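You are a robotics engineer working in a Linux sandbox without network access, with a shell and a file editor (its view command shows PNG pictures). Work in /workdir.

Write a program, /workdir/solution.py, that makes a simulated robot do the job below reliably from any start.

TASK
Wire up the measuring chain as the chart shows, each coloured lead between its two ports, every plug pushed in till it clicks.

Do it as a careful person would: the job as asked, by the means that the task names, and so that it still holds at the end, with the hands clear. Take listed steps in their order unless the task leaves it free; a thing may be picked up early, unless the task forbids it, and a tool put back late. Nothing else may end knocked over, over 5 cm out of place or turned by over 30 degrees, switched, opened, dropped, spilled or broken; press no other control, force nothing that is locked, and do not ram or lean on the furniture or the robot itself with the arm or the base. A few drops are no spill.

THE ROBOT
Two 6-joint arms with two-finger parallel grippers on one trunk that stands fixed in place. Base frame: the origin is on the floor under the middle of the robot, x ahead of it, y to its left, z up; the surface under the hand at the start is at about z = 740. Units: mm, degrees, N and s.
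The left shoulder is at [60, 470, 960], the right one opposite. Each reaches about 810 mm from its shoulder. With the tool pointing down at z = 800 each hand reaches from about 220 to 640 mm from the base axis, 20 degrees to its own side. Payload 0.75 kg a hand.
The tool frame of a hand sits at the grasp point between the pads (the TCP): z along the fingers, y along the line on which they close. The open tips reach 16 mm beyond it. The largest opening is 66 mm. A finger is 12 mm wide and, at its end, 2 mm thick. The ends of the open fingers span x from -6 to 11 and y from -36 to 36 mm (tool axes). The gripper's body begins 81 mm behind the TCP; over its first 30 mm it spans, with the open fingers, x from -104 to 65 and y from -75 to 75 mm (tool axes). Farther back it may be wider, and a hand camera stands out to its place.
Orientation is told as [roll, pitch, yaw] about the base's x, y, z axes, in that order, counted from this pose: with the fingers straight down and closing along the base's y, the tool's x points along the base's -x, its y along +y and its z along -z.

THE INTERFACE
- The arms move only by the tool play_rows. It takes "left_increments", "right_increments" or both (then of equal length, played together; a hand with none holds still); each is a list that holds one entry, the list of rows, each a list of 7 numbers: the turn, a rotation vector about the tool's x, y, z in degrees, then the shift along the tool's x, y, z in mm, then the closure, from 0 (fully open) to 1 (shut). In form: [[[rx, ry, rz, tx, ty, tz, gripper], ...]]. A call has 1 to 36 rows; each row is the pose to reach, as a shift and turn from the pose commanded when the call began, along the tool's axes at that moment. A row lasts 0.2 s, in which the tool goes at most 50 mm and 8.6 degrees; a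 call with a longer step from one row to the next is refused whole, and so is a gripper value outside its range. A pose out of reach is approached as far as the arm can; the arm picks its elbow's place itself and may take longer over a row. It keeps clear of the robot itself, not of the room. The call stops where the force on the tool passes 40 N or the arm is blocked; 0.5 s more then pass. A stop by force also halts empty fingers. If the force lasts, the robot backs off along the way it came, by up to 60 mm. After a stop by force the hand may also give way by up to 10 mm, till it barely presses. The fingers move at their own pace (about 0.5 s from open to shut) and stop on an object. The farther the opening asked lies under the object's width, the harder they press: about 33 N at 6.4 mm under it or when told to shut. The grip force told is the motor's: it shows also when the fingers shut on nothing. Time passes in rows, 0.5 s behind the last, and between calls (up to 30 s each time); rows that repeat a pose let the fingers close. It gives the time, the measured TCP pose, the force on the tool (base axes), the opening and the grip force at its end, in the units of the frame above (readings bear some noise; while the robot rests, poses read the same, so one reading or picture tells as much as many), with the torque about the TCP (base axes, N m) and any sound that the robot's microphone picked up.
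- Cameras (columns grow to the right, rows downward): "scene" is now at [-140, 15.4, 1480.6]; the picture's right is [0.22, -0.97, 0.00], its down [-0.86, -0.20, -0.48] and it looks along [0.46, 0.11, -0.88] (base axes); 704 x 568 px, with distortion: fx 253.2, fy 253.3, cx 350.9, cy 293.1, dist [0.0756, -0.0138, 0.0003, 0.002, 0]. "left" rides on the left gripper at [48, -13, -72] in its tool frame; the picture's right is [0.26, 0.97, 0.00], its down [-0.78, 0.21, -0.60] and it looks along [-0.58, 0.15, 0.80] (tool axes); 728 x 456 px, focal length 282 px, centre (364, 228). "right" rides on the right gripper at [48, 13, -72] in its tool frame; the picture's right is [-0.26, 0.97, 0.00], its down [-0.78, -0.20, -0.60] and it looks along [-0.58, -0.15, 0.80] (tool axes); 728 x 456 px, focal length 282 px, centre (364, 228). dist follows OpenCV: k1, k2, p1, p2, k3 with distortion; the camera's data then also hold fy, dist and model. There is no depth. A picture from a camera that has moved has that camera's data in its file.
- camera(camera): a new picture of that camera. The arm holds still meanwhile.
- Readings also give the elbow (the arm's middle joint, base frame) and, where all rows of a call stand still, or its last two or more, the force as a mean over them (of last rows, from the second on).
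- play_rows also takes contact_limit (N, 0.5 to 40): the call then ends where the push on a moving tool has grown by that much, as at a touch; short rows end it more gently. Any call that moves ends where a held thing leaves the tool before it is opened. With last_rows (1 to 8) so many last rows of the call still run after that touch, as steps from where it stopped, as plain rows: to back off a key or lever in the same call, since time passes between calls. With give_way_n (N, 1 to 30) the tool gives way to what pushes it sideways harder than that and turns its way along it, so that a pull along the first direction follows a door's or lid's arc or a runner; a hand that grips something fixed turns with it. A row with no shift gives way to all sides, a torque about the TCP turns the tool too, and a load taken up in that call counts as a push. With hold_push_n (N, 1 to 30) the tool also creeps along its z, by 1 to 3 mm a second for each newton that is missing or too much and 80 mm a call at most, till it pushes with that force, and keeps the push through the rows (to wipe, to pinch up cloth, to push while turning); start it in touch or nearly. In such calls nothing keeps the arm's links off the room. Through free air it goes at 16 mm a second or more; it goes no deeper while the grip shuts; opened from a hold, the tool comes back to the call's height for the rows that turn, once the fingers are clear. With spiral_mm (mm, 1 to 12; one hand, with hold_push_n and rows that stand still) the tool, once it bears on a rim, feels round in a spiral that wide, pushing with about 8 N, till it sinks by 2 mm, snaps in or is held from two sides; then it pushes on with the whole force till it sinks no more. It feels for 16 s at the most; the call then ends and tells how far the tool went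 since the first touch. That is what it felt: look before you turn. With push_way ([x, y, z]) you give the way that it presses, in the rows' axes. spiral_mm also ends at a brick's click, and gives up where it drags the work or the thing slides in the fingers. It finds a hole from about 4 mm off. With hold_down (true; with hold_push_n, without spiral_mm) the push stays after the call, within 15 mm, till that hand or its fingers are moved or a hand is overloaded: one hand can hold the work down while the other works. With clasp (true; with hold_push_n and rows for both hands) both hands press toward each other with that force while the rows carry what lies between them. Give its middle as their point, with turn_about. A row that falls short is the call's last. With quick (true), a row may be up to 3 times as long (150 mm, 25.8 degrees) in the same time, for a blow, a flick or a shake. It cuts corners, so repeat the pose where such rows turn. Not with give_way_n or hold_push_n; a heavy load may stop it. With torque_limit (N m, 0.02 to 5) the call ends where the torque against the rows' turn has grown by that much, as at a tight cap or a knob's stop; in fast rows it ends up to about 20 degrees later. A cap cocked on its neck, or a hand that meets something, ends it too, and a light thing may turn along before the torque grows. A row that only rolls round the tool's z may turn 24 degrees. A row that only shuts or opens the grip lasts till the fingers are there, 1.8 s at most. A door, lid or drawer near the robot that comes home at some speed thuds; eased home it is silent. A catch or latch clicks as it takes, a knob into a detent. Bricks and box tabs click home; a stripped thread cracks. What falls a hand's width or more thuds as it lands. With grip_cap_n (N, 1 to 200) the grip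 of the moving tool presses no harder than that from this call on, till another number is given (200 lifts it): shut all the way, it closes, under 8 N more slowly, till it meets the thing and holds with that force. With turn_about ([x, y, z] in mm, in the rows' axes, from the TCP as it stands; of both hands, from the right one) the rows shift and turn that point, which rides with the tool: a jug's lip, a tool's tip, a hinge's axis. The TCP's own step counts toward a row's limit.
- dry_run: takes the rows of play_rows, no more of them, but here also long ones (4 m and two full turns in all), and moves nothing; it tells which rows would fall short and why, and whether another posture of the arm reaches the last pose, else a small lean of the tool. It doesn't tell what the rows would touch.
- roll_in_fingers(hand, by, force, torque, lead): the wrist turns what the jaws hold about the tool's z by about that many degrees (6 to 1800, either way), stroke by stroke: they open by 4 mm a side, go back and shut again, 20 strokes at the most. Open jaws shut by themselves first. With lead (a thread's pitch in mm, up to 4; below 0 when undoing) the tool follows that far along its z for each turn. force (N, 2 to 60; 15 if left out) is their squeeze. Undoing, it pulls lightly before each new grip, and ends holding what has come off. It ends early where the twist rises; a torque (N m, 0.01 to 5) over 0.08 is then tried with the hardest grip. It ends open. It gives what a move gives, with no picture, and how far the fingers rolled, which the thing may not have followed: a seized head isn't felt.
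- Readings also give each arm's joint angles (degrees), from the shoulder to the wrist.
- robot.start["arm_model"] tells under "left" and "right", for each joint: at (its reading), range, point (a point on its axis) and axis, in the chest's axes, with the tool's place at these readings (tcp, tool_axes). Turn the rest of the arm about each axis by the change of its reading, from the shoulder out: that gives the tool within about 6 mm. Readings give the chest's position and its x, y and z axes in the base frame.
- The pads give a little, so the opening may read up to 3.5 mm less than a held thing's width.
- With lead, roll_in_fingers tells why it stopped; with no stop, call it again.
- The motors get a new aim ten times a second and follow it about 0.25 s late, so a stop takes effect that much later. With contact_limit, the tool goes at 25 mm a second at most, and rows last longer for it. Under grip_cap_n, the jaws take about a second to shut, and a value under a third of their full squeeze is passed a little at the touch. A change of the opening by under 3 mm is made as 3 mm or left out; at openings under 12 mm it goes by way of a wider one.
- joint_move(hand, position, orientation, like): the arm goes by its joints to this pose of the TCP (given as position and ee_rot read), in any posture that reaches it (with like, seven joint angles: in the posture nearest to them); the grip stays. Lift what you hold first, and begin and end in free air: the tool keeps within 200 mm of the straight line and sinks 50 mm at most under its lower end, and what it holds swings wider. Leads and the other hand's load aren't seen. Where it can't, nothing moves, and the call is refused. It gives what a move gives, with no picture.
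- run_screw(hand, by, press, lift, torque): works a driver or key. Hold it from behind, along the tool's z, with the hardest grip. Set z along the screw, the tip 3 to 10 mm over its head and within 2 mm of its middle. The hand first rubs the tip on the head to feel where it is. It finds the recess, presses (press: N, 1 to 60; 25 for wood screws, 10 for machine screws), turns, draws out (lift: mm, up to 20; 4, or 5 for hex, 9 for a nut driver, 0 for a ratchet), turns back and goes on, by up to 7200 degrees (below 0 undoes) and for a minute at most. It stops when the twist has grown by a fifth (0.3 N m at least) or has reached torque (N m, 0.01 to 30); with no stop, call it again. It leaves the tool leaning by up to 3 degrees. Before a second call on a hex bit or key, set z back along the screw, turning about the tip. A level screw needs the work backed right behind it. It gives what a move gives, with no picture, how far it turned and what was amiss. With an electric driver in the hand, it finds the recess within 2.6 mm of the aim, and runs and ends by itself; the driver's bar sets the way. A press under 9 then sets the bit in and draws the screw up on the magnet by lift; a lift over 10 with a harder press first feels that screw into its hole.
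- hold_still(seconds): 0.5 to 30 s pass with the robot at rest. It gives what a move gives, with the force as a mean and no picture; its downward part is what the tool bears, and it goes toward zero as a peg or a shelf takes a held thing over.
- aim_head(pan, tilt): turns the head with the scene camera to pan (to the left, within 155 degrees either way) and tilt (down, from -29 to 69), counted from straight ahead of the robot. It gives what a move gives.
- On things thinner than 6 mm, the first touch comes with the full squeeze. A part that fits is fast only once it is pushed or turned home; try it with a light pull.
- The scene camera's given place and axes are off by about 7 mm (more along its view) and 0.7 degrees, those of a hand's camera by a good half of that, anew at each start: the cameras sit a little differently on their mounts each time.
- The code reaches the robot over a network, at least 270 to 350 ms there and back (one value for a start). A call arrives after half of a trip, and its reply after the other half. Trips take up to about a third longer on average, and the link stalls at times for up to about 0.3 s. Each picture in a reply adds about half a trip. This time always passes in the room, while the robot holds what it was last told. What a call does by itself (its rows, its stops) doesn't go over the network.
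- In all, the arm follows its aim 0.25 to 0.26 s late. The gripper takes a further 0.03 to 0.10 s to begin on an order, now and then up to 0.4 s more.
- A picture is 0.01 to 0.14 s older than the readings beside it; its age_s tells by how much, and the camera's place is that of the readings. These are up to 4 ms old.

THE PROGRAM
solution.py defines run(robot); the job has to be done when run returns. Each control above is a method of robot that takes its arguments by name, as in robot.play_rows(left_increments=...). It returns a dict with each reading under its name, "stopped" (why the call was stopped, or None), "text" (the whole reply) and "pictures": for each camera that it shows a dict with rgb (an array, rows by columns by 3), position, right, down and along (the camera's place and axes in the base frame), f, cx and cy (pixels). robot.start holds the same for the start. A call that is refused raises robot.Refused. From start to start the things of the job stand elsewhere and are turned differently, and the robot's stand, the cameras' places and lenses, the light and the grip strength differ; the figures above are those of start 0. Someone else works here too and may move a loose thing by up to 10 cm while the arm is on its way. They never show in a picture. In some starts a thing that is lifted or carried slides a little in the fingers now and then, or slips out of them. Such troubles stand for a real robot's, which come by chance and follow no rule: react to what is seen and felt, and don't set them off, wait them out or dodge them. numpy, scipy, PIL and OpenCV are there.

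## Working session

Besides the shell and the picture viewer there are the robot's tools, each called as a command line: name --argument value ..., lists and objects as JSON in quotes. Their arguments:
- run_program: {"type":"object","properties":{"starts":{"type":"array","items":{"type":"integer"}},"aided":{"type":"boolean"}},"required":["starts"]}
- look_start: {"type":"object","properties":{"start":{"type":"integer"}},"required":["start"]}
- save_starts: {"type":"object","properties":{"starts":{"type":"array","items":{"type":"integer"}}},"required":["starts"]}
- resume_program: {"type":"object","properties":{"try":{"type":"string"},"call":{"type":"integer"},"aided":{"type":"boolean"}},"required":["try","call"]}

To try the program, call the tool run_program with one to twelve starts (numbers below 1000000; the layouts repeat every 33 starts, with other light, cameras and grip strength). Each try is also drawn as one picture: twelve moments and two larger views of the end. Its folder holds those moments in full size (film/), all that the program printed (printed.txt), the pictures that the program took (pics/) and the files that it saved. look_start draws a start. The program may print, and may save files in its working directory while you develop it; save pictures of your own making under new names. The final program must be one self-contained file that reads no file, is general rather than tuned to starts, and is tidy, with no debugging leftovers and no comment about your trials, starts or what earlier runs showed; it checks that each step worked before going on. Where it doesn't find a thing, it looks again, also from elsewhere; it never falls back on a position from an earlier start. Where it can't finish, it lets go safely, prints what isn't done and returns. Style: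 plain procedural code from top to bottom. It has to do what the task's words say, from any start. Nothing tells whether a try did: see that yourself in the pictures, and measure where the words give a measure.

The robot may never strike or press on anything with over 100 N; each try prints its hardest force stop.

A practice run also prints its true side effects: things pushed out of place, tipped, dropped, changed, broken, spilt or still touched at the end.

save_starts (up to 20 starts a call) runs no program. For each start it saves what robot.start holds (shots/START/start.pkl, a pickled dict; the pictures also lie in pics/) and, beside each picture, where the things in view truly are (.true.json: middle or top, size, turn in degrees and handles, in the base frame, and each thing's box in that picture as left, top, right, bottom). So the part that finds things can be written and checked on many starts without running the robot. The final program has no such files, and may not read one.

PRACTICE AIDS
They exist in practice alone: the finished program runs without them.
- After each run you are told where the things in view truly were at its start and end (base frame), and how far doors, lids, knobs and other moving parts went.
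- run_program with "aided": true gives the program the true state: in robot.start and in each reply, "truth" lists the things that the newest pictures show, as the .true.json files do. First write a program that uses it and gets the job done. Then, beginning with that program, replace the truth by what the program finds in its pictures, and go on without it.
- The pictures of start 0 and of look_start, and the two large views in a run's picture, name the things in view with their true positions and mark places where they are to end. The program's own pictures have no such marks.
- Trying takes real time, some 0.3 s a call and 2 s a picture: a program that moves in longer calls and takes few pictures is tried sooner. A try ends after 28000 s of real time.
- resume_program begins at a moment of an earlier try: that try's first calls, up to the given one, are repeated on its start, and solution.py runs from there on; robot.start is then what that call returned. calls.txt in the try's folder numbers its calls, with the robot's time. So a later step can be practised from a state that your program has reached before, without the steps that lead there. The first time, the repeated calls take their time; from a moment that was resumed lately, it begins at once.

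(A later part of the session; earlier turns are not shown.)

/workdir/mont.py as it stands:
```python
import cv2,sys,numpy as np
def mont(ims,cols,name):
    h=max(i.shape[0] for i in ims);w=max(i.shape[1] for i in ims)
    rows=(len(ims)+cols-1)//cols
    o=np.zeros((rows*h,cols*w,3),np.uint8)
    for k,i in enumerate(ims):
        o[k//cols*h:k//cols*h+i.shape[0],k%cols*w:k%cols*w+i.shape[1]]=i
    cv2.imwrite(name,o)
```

View /workdir/v/a0.png

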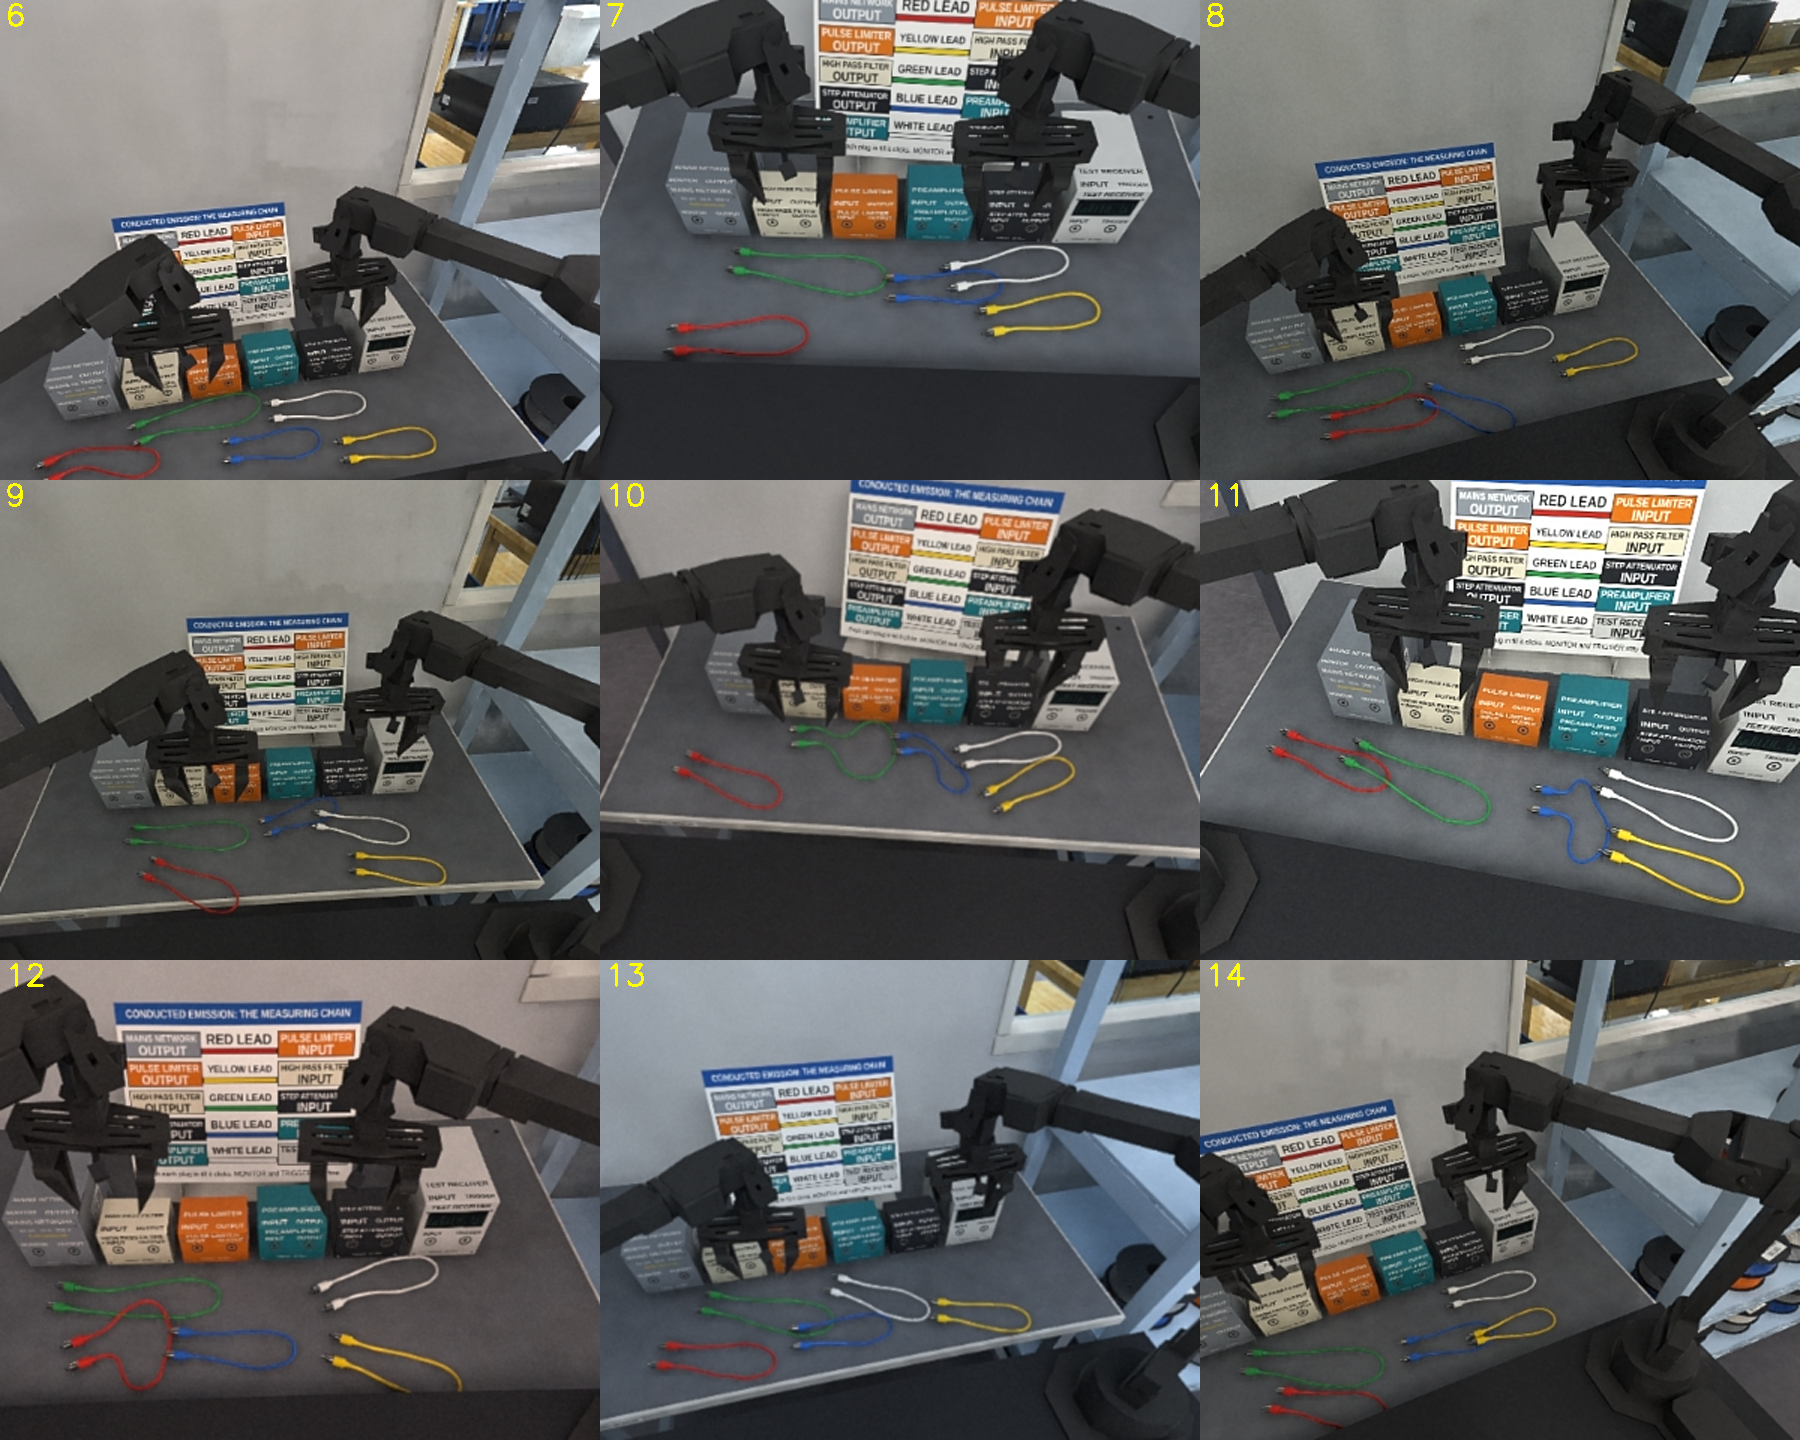

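View /workdir/v/a1.png

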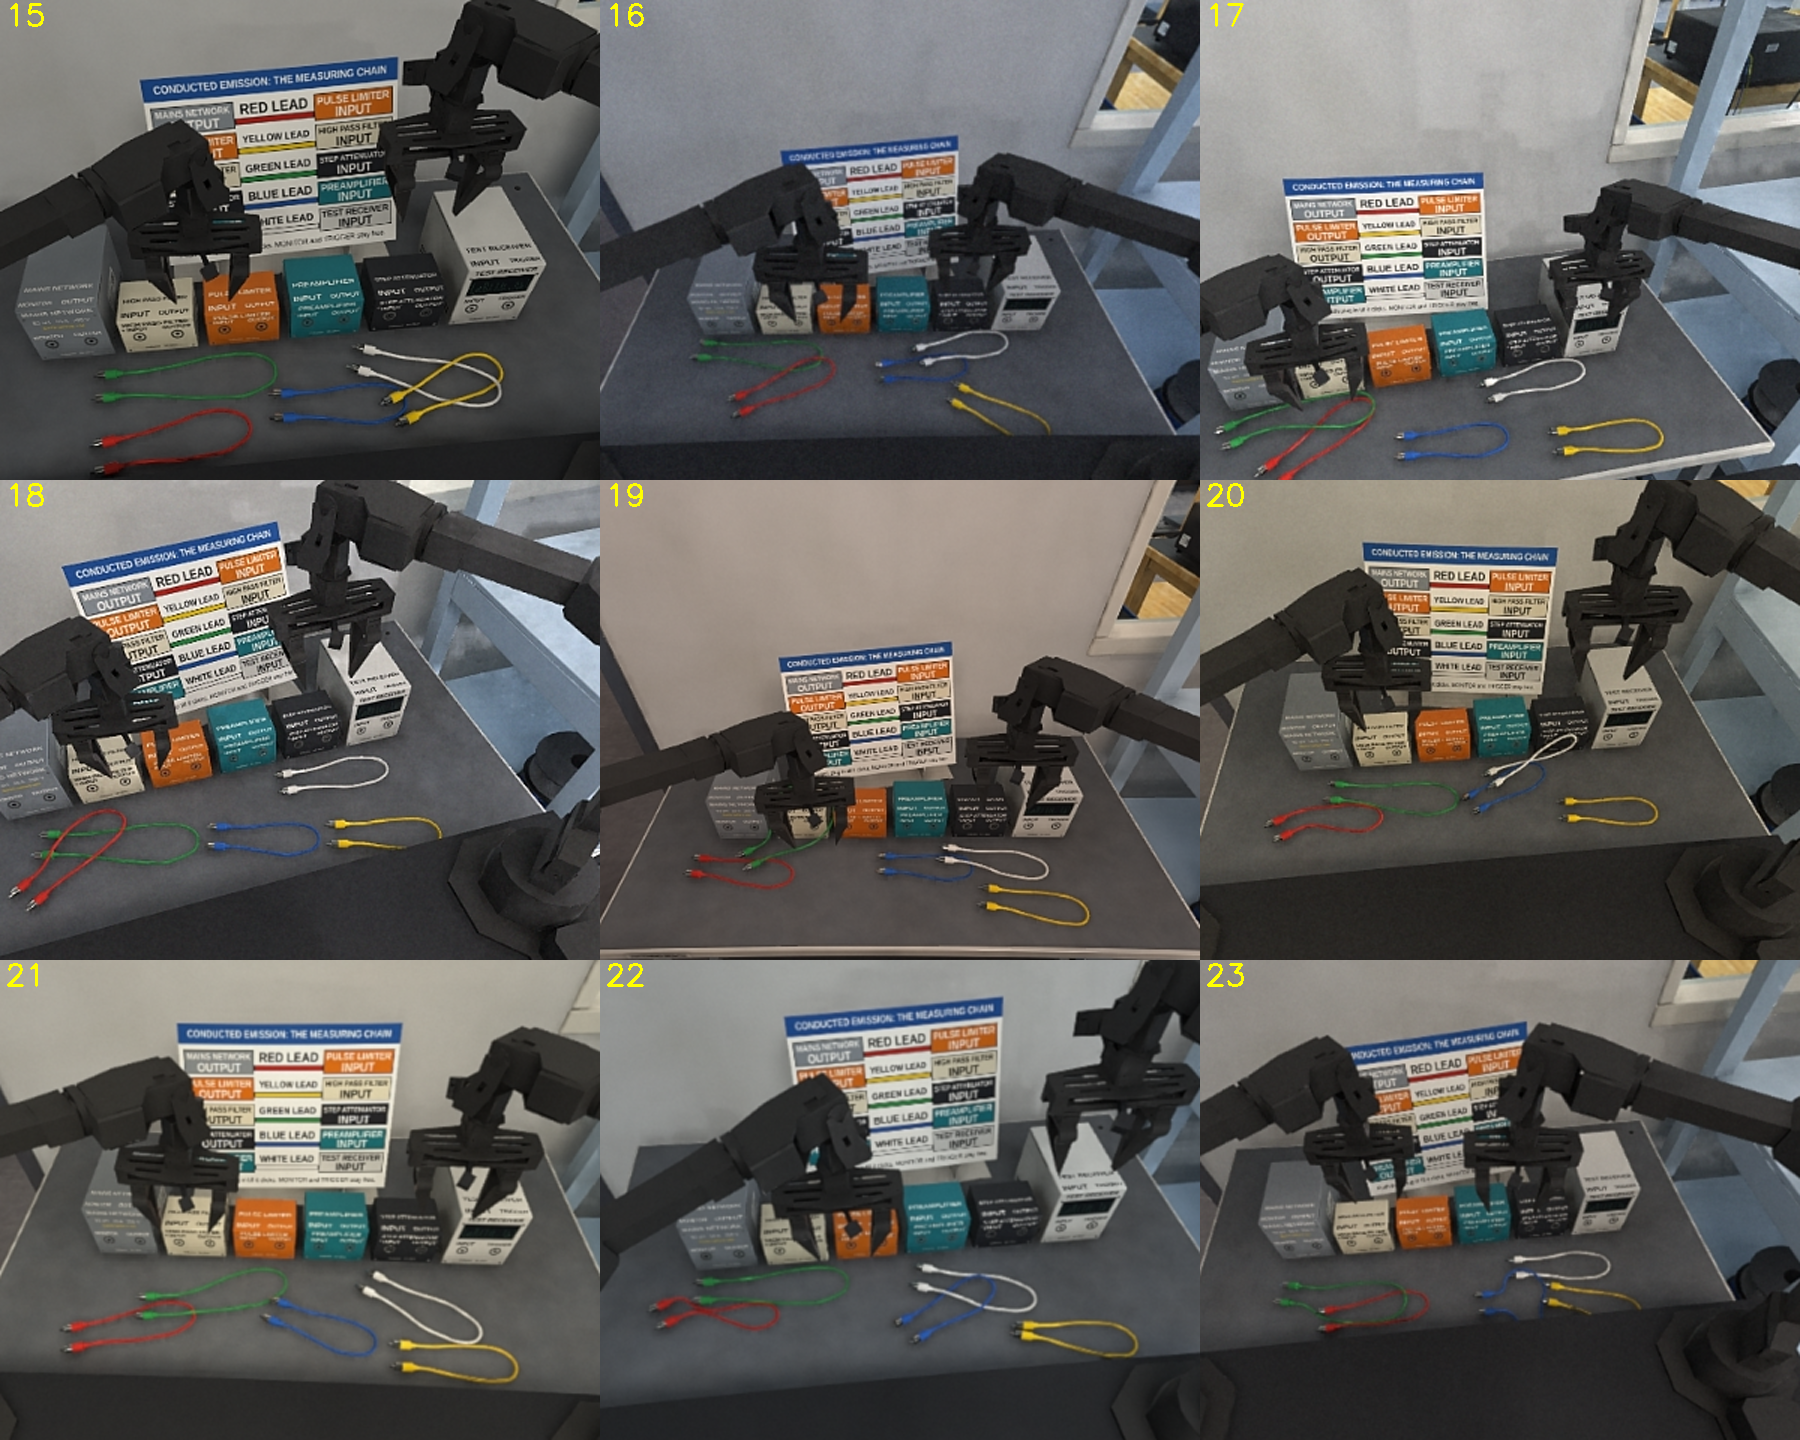

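View /workdir/v/a2.png

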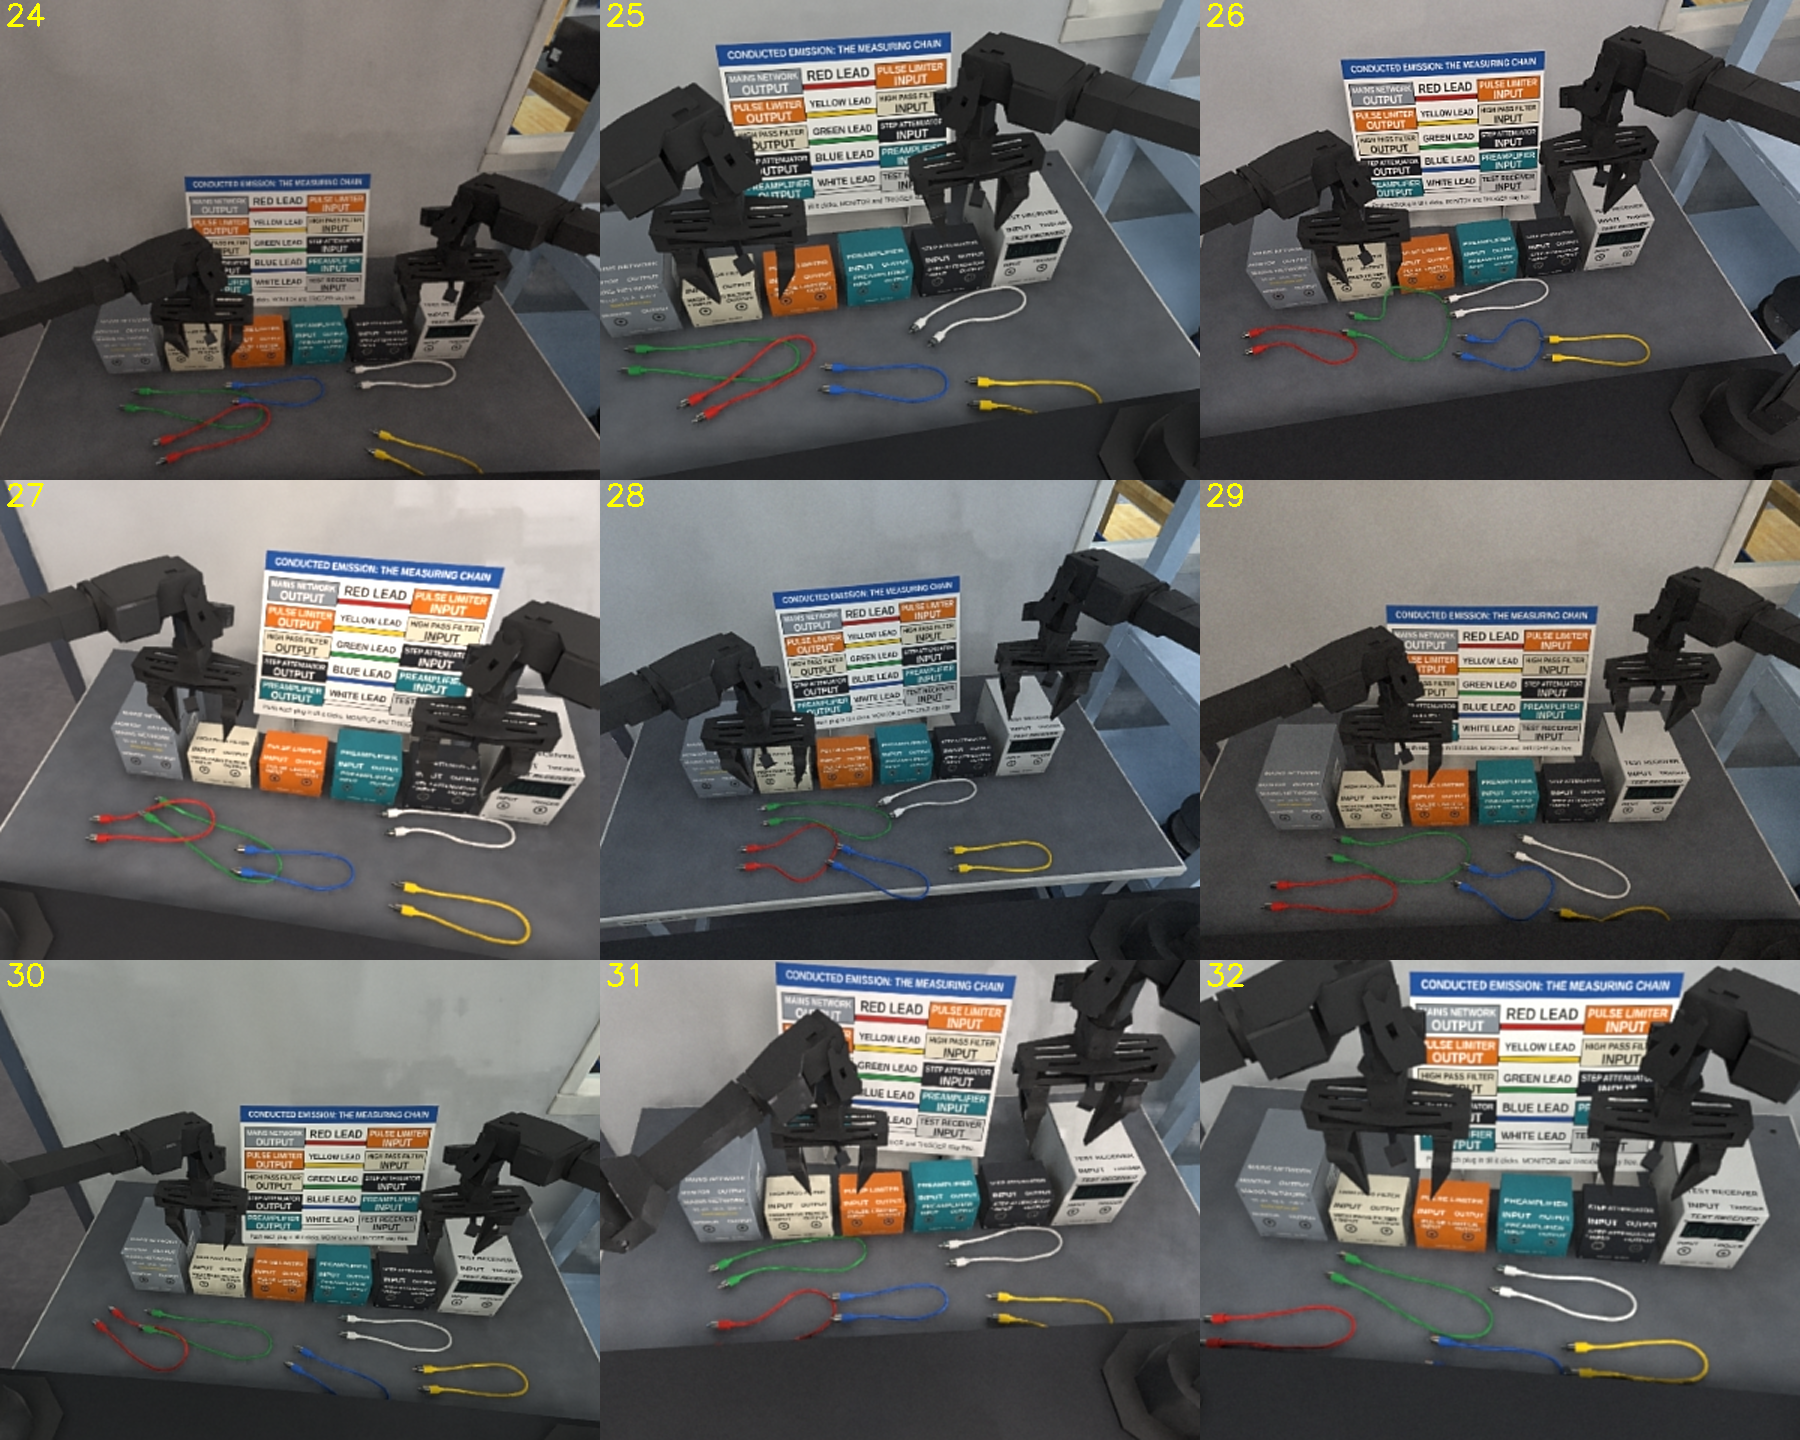

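```bash
cd /workdir; python3 -c "
import json,pickle,numpy as np
for s in list(range(36))+[66,67]:
    th={}
    for c in ['scene','left','right']:
        for t in json.load(open(f'shots/{s}/pics/000_{c}.true.json'))['things']:
            th[(t['name'],tuple(t['centre']))]=t
    o=f'{s:2d} '
    for col in ['red','yellow','green','blue','white']:
        o+=col[0]+':'+' '.join('%d,%d,%d'%k[1] for k in th if k[0]==col+' coaxial plug')+' | '
    ch=[t for k,t in th.items() if k[0]=='wiring chart'][0]
    d=pickle.load(open(f'shots/{s}/start.pkl','rb'))
    print(o,ch['centre'],ch['yaw'],ch['foot_top_z'][0], set(k[0] for k in th if 'coax' not in k[0] and 'chart' not in k[0]))
for s in range(0,36,3):
    d=pickle.load(open(f'shots/{s}/start.pkl','rb'))
    print(d['left_position'],d['right_position'],d['head pan, tilt'],d['chest position'],d['arm_model']['left']['point'][1],[ (k,v['f'],v['rgb'].shape) for k,v in d['pictures'].items()], d['pictures']['scene']['position'])
"
```

```text
 0 r:236,349,747 | y:247,-156,747 290,-144,747 | g:374,365,747 418,367,747 | b:240,95,747 284,97,747 | w:354,-99,747 390,-90,747 |  [685.0, 26.0, 898.0] -84.0 740.0 set()
 1 r:239,322,747 283,314,747 | y:240,-232,747 283,-239,747 | g:360,253,747 404,251,747 | b:228,40,747 272,37,747 | w:347,-137,747 391,-135,747 |  [713.0, -132.0, 898.0] -93.0 740.0 set()Traceback (most recent call last):
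  File "<string>", line 11, in <module>
    ch=[t for k,t in th.items() if k[0]=='wiring chart'][0]
       ~~~~~~~~~~~~~~~~~~~~~~~~~~~~~~~~~~~~~~~~~~~~~~~~~^^^
IndexError: list index out of range
```

```bash
cd /workdir; python3 -c "
import json,pickle,numpy as np
for s in list(range(36))+[66,67]:
    th={}
    for c in ['scene','left','right']:
        for t in json.load(open(f'shots/{s}/pics/000_{c}.true.json'))['things']:
            th[(t['name'],tuple(t['centre']))]=t
    o=f'{s:2d} '
    for col in ['red','yellow','green','blue','white']:
        o+=col[0]+':'+' '.join('%d,%d,%d'%k[1] for k in th if k[0]==col+' coaxial plug')+'|'
    ch=[(t['centre'][:2],t['yaw'],t['foot_top_z'][0]) for k,t in th.items() if k[0]=='wiring chart']
    print(o.replace(',747',''),ch, [k[0] for k in th if 'coax' not in k[0] and 'chart' not in k[0]])
for s in range(0,36,3):
    d=pickle.load(open(f'shots/{s}/start.pkl','rb'))
    print(d['left_position'],d['right_position'],d['head pan, tilt'],d['chest position'],d['arm_model']['left']['point'][1],[ (v['f']) for k,v in d['pictures'].items()], d['pictures']['scene']['position'])
"
```

```text
 0 r:236,349|y:247,-156 290,-144|g:374,365 418,367|b:240,95 284,97|w:354,-99 390,-90| [([685.0, 26.0], -84.0, 740.0)] []
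 1 r:239,322 283,314|y:240,-232 283,-239|g:360,253 404,251|b:228,40 272,37|w:347,-137 391,-135| [([713.0, -132.0], -93.0, 740.0)] []
 2 r:383,480 422,459|y:291,-149 334,-141,748|g:407,359 450,350|b:336,38 380,38|w:400,-86,748 440,-69| [] []
 3 r:363,330 401,352|y:248,-240 290,-228|g:410,240 454,238|b:285,20 328,10|w:402,-101 446,-98| [] []
 4 r:356,295 399,286|y:349,-200 387,-203|g:462,255 505,261|b:329,26 373,20|w:442,-99 485,-107| [] []
 5 r:393,400 435,388|y:285,-239 327,-254|g:389,246 428,224|b:261,-29 304,-22|w:411,-179 455,-177| [([767.0, -55.0], -100.0, 740.0)] []
 6 r:352,328 393,344|y:270,-267 314,-268|g:402,159 445,171|b:317,-25 361,-27|w:398,-135 442,-137| [] []
 7 r:238,343 282,347|y:292,-195 335,-186|g:407,271 451,266|b:355,-26 399,-23,748|w:383,-138,748 429,-127| [] []
 8 r:300,149 344,147|y:313,-373 357,-370|g:380,251 424,250|b:322,-46,748 357,-73|w:404,-174 448,-171| [([751.0, -128.0], -91.0, 740.0)] []
 9 r:330,249 369,229|y:308,-229 352,-237|g:431,295 474,292|b:432,-43 473,-28|w:443,-159 485,-171,748| [] []
10 r:369,422 410,407|y:328,-237 364,-213|g:460,191 503,200|b:455,-36,748 499,-27,748|w:430,-172,748 472,-159| [] []
11 r:384,496 427,487|y:291,-121,748 334,-130,748|g:387,362,748 432,348|b:352,3 396,4|w:414,-97,748 456,-108| [] []
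12 r:286,299 326,317|y:275,-110 316,-126|g:399,360 442,351|b:295,148,748 339,144,748|w:384,-118 424,-98| [] []
13 r:351,285 393,273|y:337,-282 378,-296|g:466,206 507,189|b:333,15 379,14,748|w:458,-72 495,-96| [] []
14 r:309,192 338,165|y:288,-238,748 306,-239,748|g:415,228 455,212|b:307,-88 351,-95|w:404,-229 448,-232| [([734.0, -34.0], -88.0, 740.0)] []
15 r:232,203 276,210|y:265,-250,748 303,-235,748|g:355,216 399,216|b:287,-63 331,-65|w:362,-197 403,-215| [([695.0, -95.0], -87.0, 740.0)] []
16 r:280,251 318,267|y:292,-197 331,-219|g:423,370 466,365|b:353,-54 397,-49|w:398,-147 440,-134| [([748.0, -41.0], -80.0, 740.0)] []
17 r:363,218 397,246|y:316,-287 360,-290|g:461,312 501,330|b:364,1 408,-2|w:461,-191 504,-182| [] []
18 r:301,273 335,300,748|y:260,-265 303,-275|g:391,261 433,250|b:320,-42 362,-55|w:409,-213 453,-216| [([743.0, -112.0], -81.0, 740.0)] []
19 r:437,408 481,403|y:352,-227 395,-240|g:460,283,748 497,307|b:439,-19 484,-21|w:471,-156,748 508,-168| [] []
20 r:316,339 354,361|y:300,-270 344,-274|g:400,244 443,237|b:343,-79 383,-60|w:410,-124,748 444,-115,748| [] []
21 r:268,367 310,380|y:253,-215 297,-217|g:341,256 384,260|b:339,19 380,3|w:415,-163 453,-185| [] []
22 r:372,317 411,337|y:279,-320 299,-328|g:415,258 459,258|b:294,-138 332,-111|w:405,-155,748 450,-171| [] []
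23 r:246,259 290,264|y:258,-226,748 299,-240,748|g:321,360 364,350|b:249,-82 293,-81|w:337,-166 381,-168| [([697.0, -28.0], -81.0, 740.0)] []
24 r:275,169 314,185,748|y:263,-232 303,-251|g:396,268 437,245|b:398,31,748 441,47|w:425,-240 468,-234| [([734.0, -71.0], -91.0, 740.0)] []
25 r:308,165 337,189,748|y:247,-272 290,-282|g:414,287 458,280|b:317,-37 360,-46|w:390,-234 425,-208| [] []
26 r:390,349 433,361|y:276,-240 320,-247,748|g:402,162 443,148|b:309,-63 350,-80|w:415,-64,748 458,-56,748| [] []
27 r:327,421 370,431|y:273,-132 317,-136|g:389,348,748 430,331|b:299,144,748 345,148,748|w:430,-118 471,-104| [] []
28 r:345,204 389,205|y:297,-226 341,-227|g:454,161 498,168|b:330,27,748 368,6,748|w:450,-115,748 489,-94| [] []
29 r:266,340 310,340|y:236,-185|g:367,246 410,235|b:294,-3 334,-22,748|w:362,-117 401,-137| [([693.0, -73.0], -92.0, 740.0)] []
30 r:335,426 372,401|y:248,-275 291,-269|g:335,321 378,315|b:269,-6 309,-24|w:359,-120 403,-122| [([677.0, -64.0], -86.0, 740.0)] []
31 r:212,220 256,220|y:239,-275 283,-282|g:345,212 383,235|b:256,5 300,7,748|w:363,-218 407,-211| [([716.0, -107.0], -100.0, 740.0)] []
32 r:225,439 269,445|y:223,-131 267,-127|g:365,277 407,262|b:215,89 259,84|w:362,-6 405,-11| [([689.0, -37.0], -86.0, 740.0)] []
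33 r:237,349|y:247,-156 290,-144|g:374,365 418,367|b:240,95 284,97|w:354,-99 390,-90| [([685.0, 26.0], -85.0, 740.0)] []
34 r:239,322 283,314|y:240,-232 283,-239|g:360,253 404,251|b:228,40 272,37|w:347,-137 391,-135| [([713.0, -132.0], -93.0, 740.0)] []
35 r:383,480 422,459|y:291,-149 334,-141,748|g:407,359 450,350|b:336,38 380,38|w:400,-86,748 440,-69| [] []
66 r:237,349|y:247,-156 290,-144|g:374,365 418,367|b:240,95 284,97|w:354,-99 390,-90| [([685.0, 26.0], -85.0, 740.0)] []
67 r:239,322 283,314|y:240,-231 283,-239|g:360,253 404,252|b:228,40 272,37|w:347,-137 391,-135| [([713.0, -132.0], -93.0, 740.0)] []
[323.0, 143.9, 1049.3] [327.4, -131.5, 1032.8] [13.0, 61.6] [0.2, -0.1, 960.0] [60.0, 470.0, 0.0] [253.2, 282.4, 282.4] [-140.    15.4 1480.6]
[340.5, 95.9, 1040.7] [302.9, -183.3, 1082.6] [3.8, 58.7] [-0.1, -0.2, 960.1] [60.0, 470.0, 0.0] [324.8, 282.4, 282.4] [-133.4    4.9 1481.7]
[287.0, 33.1, 1061.9] [348.8, -229.6, 1065.9] [-11.7, 43.0] [0.2, -0.0, 960.0] [60.0, 470.0, 0.0] [262.2, 282.4, 282.4] [-120.   -18.  1506.3]
[282.4, 65.0, 1065.5] [382.8, -233.0, 1047.7] [-3.4, 50.1] [0.0, -0.2, 959.9] [60.0, 470.0, 0.0] [252.9, 282.4, 282.4] [-125.    -4.9 1495.7]
[310.4, 171.6, 1078.4] [332.9, -116.2, 1040.4] [-1.9, 54.1] [0.2, -0.1, 960.1] [60.0, 470.0, 0.0] [346.4, 282.4, 282.4] [-129.3   -2.6 1490.2]
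[350.2, 39.5, 980.9] [384.1, -248.3, 1063.7] [-5.1, 52.2] [0.1, -0.1, 960.0] [60.0, 470.0, 0.0] [360.8, 282.4, 282.4] [-127.4   -7.  1492.8]
[347.6, 58.2, 981.5] [345.8, -235.1, 1077.6] [-16.4, 55.3] [-0.0, 0.1, 959.8] [60.0, 470.0, 0.0] [303.4, 282.4, 282.4] [-133.6  -21.6 1488.5]
[326.2, 136.3, 1013.8] [353.9, -222.3, 1032.2] [1.6, 54.3] [-0.1, -0.1, 959.9] [60.0, 470.0, 0.0] [313.5, 282.4, 282.4] [-129.4    2.1 1489.9]
[344.2, 76.4, 981.2] [350.3, -293.7, 1037.5] [-3.8, 46.6] [-0.2, 0.1, 959.9] [60.0, 470.0, 0.0] [278.5, 282.4, 282.4] [-121.6   -5.8 1500.9]
[364.8, 203.5, 1019.6] [323.0, -142.1, 1019.7] [10.2, 52.8] [-0.0, -0.0, 959.8] [60.0, 470.0, 0.0] [322.1, 282.4, 282.4] [-129.    14.1 1491.9]
[383.8, 163.2, 982.8] [383.5, -254.6, 1004.5] [4.9, 51.5] [0.1, 0.1, 960.2] [60.0, 470.0, 0.0] [271.0, 282.4, 282.4] [-126.6    7.  1493.7]
[325.0, 138.5, 1046.7] [339.1, -96.8, 1031.3] [12.2, 50.9] [-0.0, 0.1, 960.0] [60.0, 470.0, 0.0] [295.0, 282.4, 282.4] [-127.5   17.3 1494.6]
```

```bash
cd /workdir; cat > solution.py <<'E'
import numpy as np, os, time, pickle
from scipy.spatial.transform import Rotation as Rot
R0=np.diag([-1.,1,-1])
def rpy(r,p,y): return Rot.from_euler('xyz',[r,p,y],degrees=True).as_matrix()@R0
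def run(robot):
    print(os.getcwd(), os.path.exists('/workdir/mont.py'), [a for a in dir(robot) if a[0]!='_'])
    s=robot.start
    cmd={h:(np.array(s[h+'_position']),rpy(*s[h+'_ee_rot'])) for h in('left','right')}
    log=[]
    def move(h,p,R,g=0,v=30,w=7,**kw):
        p0,Ra=cmd[h]; p=np.array(p,float)
        d=Ra.T@(p-p0); rv=Rot.from_matrix(Ra.T@R).as_rotvec(degrees=True)
        n=int(max(1,np.ceil(np.linalg.norm(d)/v),np.ceil(np.linalg.norm(rv)/w)))
        rows=[[*(rv*min(k,n)/n),*(d*min(k,n)/n),g] for k in range(1,n+3)]
        t=time.time()
        r=robot.play_rows(**{h+'_increments':[[[float(x) for x in q] for q in rows]]},**kw)
        cmd[h]=(p,R)
        print('cmd',h,p,Rot.from_matrix(R@R0).as_euler('xyz',degrees=True).round(1),'got',r[h+'_position'],r[h+'_ee_rot'],r[h+'_force'],r['stopped'],list(r['pictures']),round(time.time()-t,1),r['time'])
        return r
    def cam(c):
        t=time.time()
        r=robot.camera(camera=c); log.append(r); print('cam',round(time.time()-t,1),r['time']); return r
    r=move('left',[330,380,1000],rpy(0,-30,0)); print(r['text']); print(list(r))
    r=move('right',[330,-380,1000],rpy(0,-30,0))
    r=cam('scene'); print(r['text'])
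    for y in (-250,-130,-10):
        move('right',[420,y,850],rpy(0,-30,0)); cam('right')
        move('right',[450,y,790],rpy(0,-30,0)); cam('right')
        move('right',[420,y,850],rpy(0,-30,0))
    move('right',[290,-170,850],rpy(0,-30,90)); cam('right')
    move('right',[290,-160,790],rpy(0,-30,90)); cam('right'); cam('scene')
    move('right',[290,-150,775],rpy(0,-30,90),g=.5); cam('right')
    move('right',[330,-380,950],rpy(0,-30,0))
    for y in (340,220,100):
        move('left',[390,y,850],rpy(0,-30,0)); cam('left')
        move('left',[420,y,790],rpy(0,-30,0)); cam('left')
        move('left',[390,y,850],rpy(0,-30,0))
    pickle.dump(log,open('log.pkl','wb'))
E
```

```text
(no output)
```

run_program --starts '[0]' --aided true

```text
start 0: the program crashed; ended at 7 s after 3 calls; force stops 0; side effects: none; picture: runs/003_start0/film.png
truly, at the start (base frame, mm): red coaxial lead middle [231.0, 223.0, 743.0]; red coaxial plug middle [236.0, 349.0, 747.0], turned 98.0 degrees; yellow coaxial lead middle [303.0, -257.0, 743.0]; yellow coaxial plug middle [247.0, -156.0, 747.0], turned 48.0 degrees; yellow coaxial plug middle [290.0, -144.0, 747.0], turned -174.0 degrees; green coaxial lead middle [397.0, 210.0, 743.0]; green coaxial plug middle [374.0, 365.0, 747.0], turned 169.0 degrees; green coaxial plug middle [418.0, 367.0, 747.0], turned 83.0 degrees; blue coaxial lead middle [267.0, -16.0, 743.0]; blue coaxial plug middle [240.0, 95.0, 747.0], turned 129.0 degrees; blue coaxial plug middle [284.0, 97.0, 747.0], turned 152.0 degrees; white coaxial lead middle [399.0, -216.0, 743.0]; white coaxial plug middle [354.0, -99.0, 747.0], turned 160.0 degrees; white coaxial plug middle [390.0, -90.0, 747.0], turned 35.0 degrees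; wiring chart middle [685.0, 26.0, 898.0], turned -84.0 degrees
truly, at the end (base frame, mm): red coaxial lead middle [231.0, 223.0, 743.0]; red coaxial plug middle [236.0, 349.0, 747.0], turned 98.0 degrees; yellow coaxial lead middle [303.0, -257.0, 743.0]; yellow coaxial plug middle [247.0, -156.0, 747.0], turned 48.0 degrees; yellow coaxial plug middle [290.0, -144.0, 747.0], turned -174.0 degrees; green coaxial lead middle [397.0, 210.0, 743.0]; green coaxial plug middle [374.0, 365.0, 747.0], turned 169.0 degrees; green coaxial plug middle [418.0, 367.0, 747.0], turned 83.0 degrees; blue coaxial lead middle [267.0, -16.0, 743.0]; blue coaxial plug middle [240.0, 95.0, 747.0], turned 129.0 degrees; blue coaxial plug middle [284.0, 97.0, 747.0], turned 152.0 degrees; white coaxial lead middle [399.0, -216.0, 743.0]; white coaxial plug middle [354.0, -99.0, 747.0], turned 160.0 degrees; white coaxial plug middle [390.0, -90.0, 747.0], turned 35.0 degrees
/workdir/runs/003_start0 True ['Refused', 'start']
cmd left [ 330.  380. 1000.] [  0. -30.   0.] got [329.2, 377.5, 1000.1] [-0.8, -29.9, 0.4] [3.5, -2.8, 1.9] None [] 1.6 3.0
time: 3.0
left_position: [329.2, 377.5, 1000.1]
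left_ee_rot: [-0.8, -29.9, 0.4]
left_force: [3.5, -2.8, 1.9]
left_mean force: [3.39, -2.53, 1.75]
left_wrist_torque: [-0.03, 0.13, 0.04]
left_width: 65.9
left_gripper_force: 0.1
left_joint angles: [28.0, -29.8, 0.0, 134.7, -17.2, 49.4, 36.5]
left_elbow: [-26.0, 515.9, 1249.8]
right_position: [327.2, -131.3, 1032.7]
right_ee_rot: [-0.8, 0.9, 0.2]
right_force: [2.0, 1.2, 0.3]
right_mean force: [0.79, 1.41, 0.92]
right_wrist_torque: [-0.06, -0.01, -0.04]
right_width: 65.9
right_gripper_force: 0.0
right_joint angles: [51.6, 15.1, 0.0, 75.2, 0.2, 90.9, 51.3]
right_elbow: [144.0, -364.1, 1234.0]
left joints allow a turn about the tool's z of: [210.0, -140.0]
chest position: [0.2, -0.1, 960.0]
chest axes: [[1.0, 0.0, 0.0], [0.0, 1.0, 0.0], [0.0, 0.0, 1.0]]
head pan, tilt: [13.0, 61.6]
['stopped', 'text', 'time', 'left_position', 'left_ee_rot', 'left_force', 'left_mean force', 'left_wrist_torque', 'left_width', 'left_gripper_force', 'left_joint angles', 'left_elbow', 'right_position', 'right_ee_rot', 'right_force', 'right_mean force', 'right_wrist_torque', 'right_width', 'right_gripper_force', 'right_joint angles', 'right_elbow', "left joints allow a turn about the tool's z of", 'chest position', 'chest axes', 'head pan, tilt', 'truth', 'pictures']
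cmd right [ 330. -380. 1000.] [  0. -30.   0.] got [329.7, -377.9, 999.5] [0.9, -29.9, -0.7] [3.3, 3.0, 0.5] None [] 1.5 6.1
Traceback (most recent call last):
  File "solution.py", line 25, in run
    r=cam('scene'); print(r['text'])
  File "solution.py", line 22, in cam
    r=robot.camera(camera=c); log.append(r); print('cam',round(time.time()-t,1),r['time']); return r
                                                                                ~^^^^^^^^
KeyError: 'time'
```

```bash
cd /workdir; sed -i "s/round(time.time()-t,1),r\['time'\]); return r/round(time.time()-t,1),list(r)); return r/" solution.py
```

```text
(no output)
```

run_program --starts '[0]' --aided true

```text
start 0: the program ran to its end; ended at 64 s after 41 calls; force stops 1, the hardest at 54 N; side effects: none; picture: runs/004_start0/film.png
truly, at the start (base frame, mm): red coaxial lead middle [231.0, 223.0, 743.0]; red coaxial plug middle [236.0, 349.0, 747.0], turned 98.0 degrees; yellow coaxial lead middle [303.0, -257.0, 743.0]; yellow coaxial plug middle [247.0, -156.0, 747.0], turned 48.0 degrees; yellow coaxial plug middle [290.0, -144.0, 747.0], turned -174.0 degrees; green coaxial lead middle [397.0, 210.0, 743.0]; green coaxial plug middle [374.0, 365.0, 747.0], turned 169.0 degrees; green coaxial plug middle [418.0, 367.0, 747.0], turned 83.0 degrees; blue coaxial lead middle [267.0, -16.0, 743.0]; blue coaxial plug middle [240.0, 95.0, 747.0], turned 129.0 degrees; blue coaxial plug middle [284.0, 97.0, 747.0], turned 152.0 degrees; white coaxial lead middle [399.0, -216.0, 743.0]; white coaxial plug middle [354.0, -99.0, 747.0], turned 160.0 degrees; white coaxial plug middle [390.0, -90.0, 747.0], turned 35.0 degrees; wiring chart middle [685.0, 26.0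, 898.0], turned -84.0 degrees
truly, at the end (base frame, mm): red coaxial lead middle [231.0, 223.0, 743.0]; red coaxial plug middle [236.0, 349.0, 747.0], turned 98.0 degrees; yellow coaxial lead middle [303.0, -257.0, 743.0]; yellow coaxial plug middle [247.0, -156.0, 747.0], turned 48.0 degrees; yellow coaxial plug middle [290.0, -144.0, 747.0], turned -174.0 degrees; green coaxial lead middle [397.0, 210.0, 743.0]; green coaxial plug middle [374.0, 365.0, 747.0], turned 169.0 degrees; green coaxial plug middle [418.0, 367.0, 747.0], turned 83.0 degrees; blue coaxial lead middle [267.0, -16.0, 743.0]; blue coaxial plug middle [240.0, 95.0, 747.0], turned 129.0 degrees; blue coaxial plug middle [284.0, 97.0, 747.0], turned 152.0 degrees; white coaxial lead middle [399.0, -216.0, 743.0]; white coaxial plug middle [354.0, -99.0, 747.0], turned 160.0 degrees; white coaxial plug middle [390.0, -90.0, 747.0], turned 35.0 degrees; wiring chart middle [685.0, 26.0, 898.0], turned -84.0 degrees
ctures']
cmd right [450. -10. 790.] [  0. -30.   0.] got [428.2, -5.9, 816.1] [-0.7, -30.0, -0.1] [-5.7, -7.2, 1.1] None [] 1.0 26.4
cam 0.7 ['stopped', 'text', 'taken', 'truth', 'pictures']
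cmd right [420. -10. 850.] [  0. -30.   0.] got [403.4, -7.4, 864.9] [-1.5, -29.9, 0.0] [4.3, 8.2, -1.5] None [] 1.0 29.0
cmd right [ 290. -170.  850.] [ -0. -30.  90.] got [268.9, -162.6, 875.6] [0.2, -29.6, 89.7] [1.5, 4.2, -2.3] None [] 2.1 32.8
cam 0.9 ['stopped', 'text', 'taken', 'truth', 'pictures']
cmd right [ 290. -160.  790.] [ -0. -30.  90.] got [273.9, -153.8, 821.0] [-0.5, -30.2, 89.6] [-0.3, 0.2, 3.4] None [] 1.0 35.2
cam 0.8 ['stopped', 'text', 'taken', 'truth', 'pictures']
cam 0.9 ['stopped', 'text', 'taken', 'truth', 'pictures']
cmd right [ 290. -150.  775.] [ -0. -30.  90.] got [271.1, -145.5, 803.9] [-0.2, -29.9, 89.6] [-2.3, -2.5, 3.1] None [] 0.8 37.9
cam 0.6 ['stopped', 'text', 'taken', 'truth', 'pictures']
cmd right [ 330. -380.  950.] [  0. -30.   0.] got [304.5, -373.7, 972.9] [-0.5, -29.3, 0.2] [0.4, 1.0, -4.1] None [] 2.2 42.4
cmd left [390. 340. 850.] [  0. -30.   0.] got [387.2, 340.0, 849.6] [-0.2, -29.8, 0.3] [-4.6, 1.9, 2.9] None [] 1.6 44.9
cam 0.7 ['stopped', 'text', 'taken', 'truth', 'pictures']
cmd left [420. 340. 790.] [  0. -30.   0.] got [416.7, 335.6, 790.4] [-0.3, -29.8, -0.1] [-3.9, 1.0, 3.3] None [] 1.0 47.5
cam 0.8 ['stopped', 'text', 'taken', 'truth', 'pictures']
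cmd left [390. 340. 850.] [  0. -30.   0.] got [391.8, 337.2, 849.1] [-0.6, -29.9, 0.8] [4.9, -2.3, -4.2] None [] 1.0 49.9
cmd left [390. 220. 850.] [  0. -30.   0.] got [388.0, 220.3, 850.7] [0.1, -30.0, 0.0] [-2.9, 5.2, 1.3] None [] 1.1 52.0
cam 0.6 ['stopped', 'text', 'taken', 'truth', 'pictures']
cmd left [420. 220. 790.] [  0. -30.   0.] got [416.7, 217.2, 790.9] [0.1, -29.9, -0.3] [-4.0, 3.0, 3.6] None [] 1.1 54.5
cam 0.9 ['stopped', 'text', 'taken', 'truth', 'pictures']
cmd left [390. 220. 850.] [  0. -30.   0.] got [390.9, 218.3, 846.5] [0.0, -29.6, 0.3] [4.3, -3.6, -3.6] None [] 1.1 57.2
cmd left [390. 100. 850.] [  0. -30.   0.] got [389.1, 100.8, 850.7] [0.1, -29.8, 0.3] [-3.6, 6.5, 0.5] None [] 1.1 59.3
cam 0.7 ['stopped', 'text', 'taken', 'truth', 'pictures']
cmd left [420. 100. 790.] [  0. -30.   0.] got [416.0, 98.5, 790.1] [0.4, -29.6, -0.5] [-4.2, 5.2, 2.8] None [] 1.1 61.7
cam 0.6 ['stopped', 'text', 'taken', 'truth', 'pictures']
cmd left [390. 100. 850.] [  0. -30.   0.] got [392.4, 98.5, 843.1] [0.4, -29.7, 0.3] [3.5, -6.3, -3.8] None [] 1.0 64.2
```

```bash
cd /workdir; ls runs/004_start0 runs/004_start0/pics | head -70; grep -E "^cmd right" runs/004_start0/printed.txt | head -12; head -c 600 runs/004_start0/calls.txt; python3 -c "
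from mont import *
import pickle
L=pickle.load(open('runs/004_start0/log.pkl','rb'))
print(L[1]['text'],L[1]['taken'])
ims=[]
for r in L:
    for k,p in r['pictures'].items():
        if k!='scene': ims.append(p['rgb'][::-1,::-1,::-1].copy())
mont(ims[:6],2,'v/a.png');mont(ims[6:],3,'v/b.png')
"
```

```text
runs/004_start0:
calls.txt
film
film.png
log.pkl
pics
printed.txt
solution.py

runs/004_start0/pics:
000_left.json
000_left.png
000_right.json
000_right.png
000_scene.json
000_scene.png
004_scene.json
004_scene.png
006_right.json
006_right.png
009_right.json
009_right.png
012_right.json
012_right.png
015_right.json
015_right.png
019_right.json
019_right.png
021_right.json
021_right.png
025_right.json
025_right.png
028_right.json
028_right.png
029_scene.json
029_scene.png
031_right.json
031_right.png
035_left.json
035_left.png
038_left.json
038_left.png
041_left.json
041_left.png
044_left.json
044_left.png
047_left.json
047_left.png
050_left.json
050_left.png
cmd right [ 330. -380. 1000.] [  0. -30.   0.] got [329.7, -377.9, 999.5] [0.9, -29.9, -0.7] [3.3, 3.0, 0.5] None [] 1.7 6.1
cmd right [ 420. -250.  850.] [  0. -30.   0.] got [418.8, -253.6, 851.2] [0.1, -29.9, -0.5] [-3.5, -3.3, 1.7] None [] 1.4 9.7
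cmd right [ 450. -250.  790.] [  0. -30.   0.] got [428.6, -243.5, 814.3] [-0.3, -29.7, -0.1] [3.2, 3.6, -2.2] stopped in row 4 (right hand): the force on the tool passed its limit at 54 N (the readings are from after the stop); the commanded pose is now the measured one [] 1.0 11.9
cmd right [ 420. -250.  850.] [  0. -30.   0.] got [401.6, -245.6, 875.1] [-0.3, -30.0, -0.7] [4.7, 3.6, -3.7] None [] 1.2 14.5
cmd right [ 420. -130.  850.] [  0. -30.   0.] got [401.2, -128.3, 877.8] [-0.6, -30.3, 0.1] [-2.7, -5.2, 0.4] None [] 1.1 16.7
cmd right [ 450. -130.  790.] [  0. -30.   0.] got [426.6, -126.2, 817.9] [-0.7, -30.0, 0.3] [-3.7, -4.3, 2.4] None [] 1.2 19.3
cmd right [ 420. -130.  850.] [  0. -30.   0.] got [402.5, -128.0, 870.7] [-0.8, -30.0, -0.4] [4.9, 6.0, -2.4] None [] 1.0 21.8
cmd right [420. -10. 850.] [  0. -30.   0.] got [400.9, -8.3, 875.5] [-0.6, -30.3, -0.4] [-4.0, -8.1, 0.7] None [] 1.0 23.9
cmd right [450. -10. 790.] [  0. -30.   0.] got [428.2, -5.9, 816.1] [-0.7, -30.0, -0.1] [-5.7, -7.2, 1.1] None [] 1.0 26.4
cmd right [420. -10. 850.] [  0. -30.   0.] got [403.4, -7.4, 864.9] [-1.5, -29.9, 0.0] [4.3, 8.2, -1.5] None [] 1.0 29.0
cmd right [ 290. -170.  850.] [ -0. -30.  90.] got [268.9, -162.6, 875.6] [0.2, -29.6, 89.7] [1.5, 4.2, -2.3] None [] 2.1 32.8
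cmd right [ 290. -160.  790.] [ -0. -30.  90.] got [273.9, -153.8, 821.0] [-0.5, -30.2, 89.6] [-0.3, 0.2, 3.4] None [] 1.0 35.2
1 3.0 s play_rows
2 6.1 s play_rows
3 6.5 s camera
4 9.7 s play_rows
5 10.1 s camera
6 11.9 s play_rows
7 12.4 s camera
8 14.5 s play_rows
9 16.7 s play_rows
10 17.2 s camera
11 19.3 s play_rows
12 19.7 s camera
13 21.8 s play_rows
14 23.9 s play_rows
15 24.3 s camera
16 26.4 s play_rows
17 26.9 s camera
18 29.0 s play_rows
19 32.8 s play_rows
20 33.2 s camera
21 35.2 s play_rows
22 35.6 s camera
23 36.2 s camera
24 37.9 s play_rows
25 38.2 s camera
26 42.4 s play_rows
27 44.9 s play_rows
28 45.3 s camera
29 47.5 s play_rows
30 47.9 s camera
31 49.9 s play_rows
32 52.0 s play_rows
33 52.5 s cataken 
```

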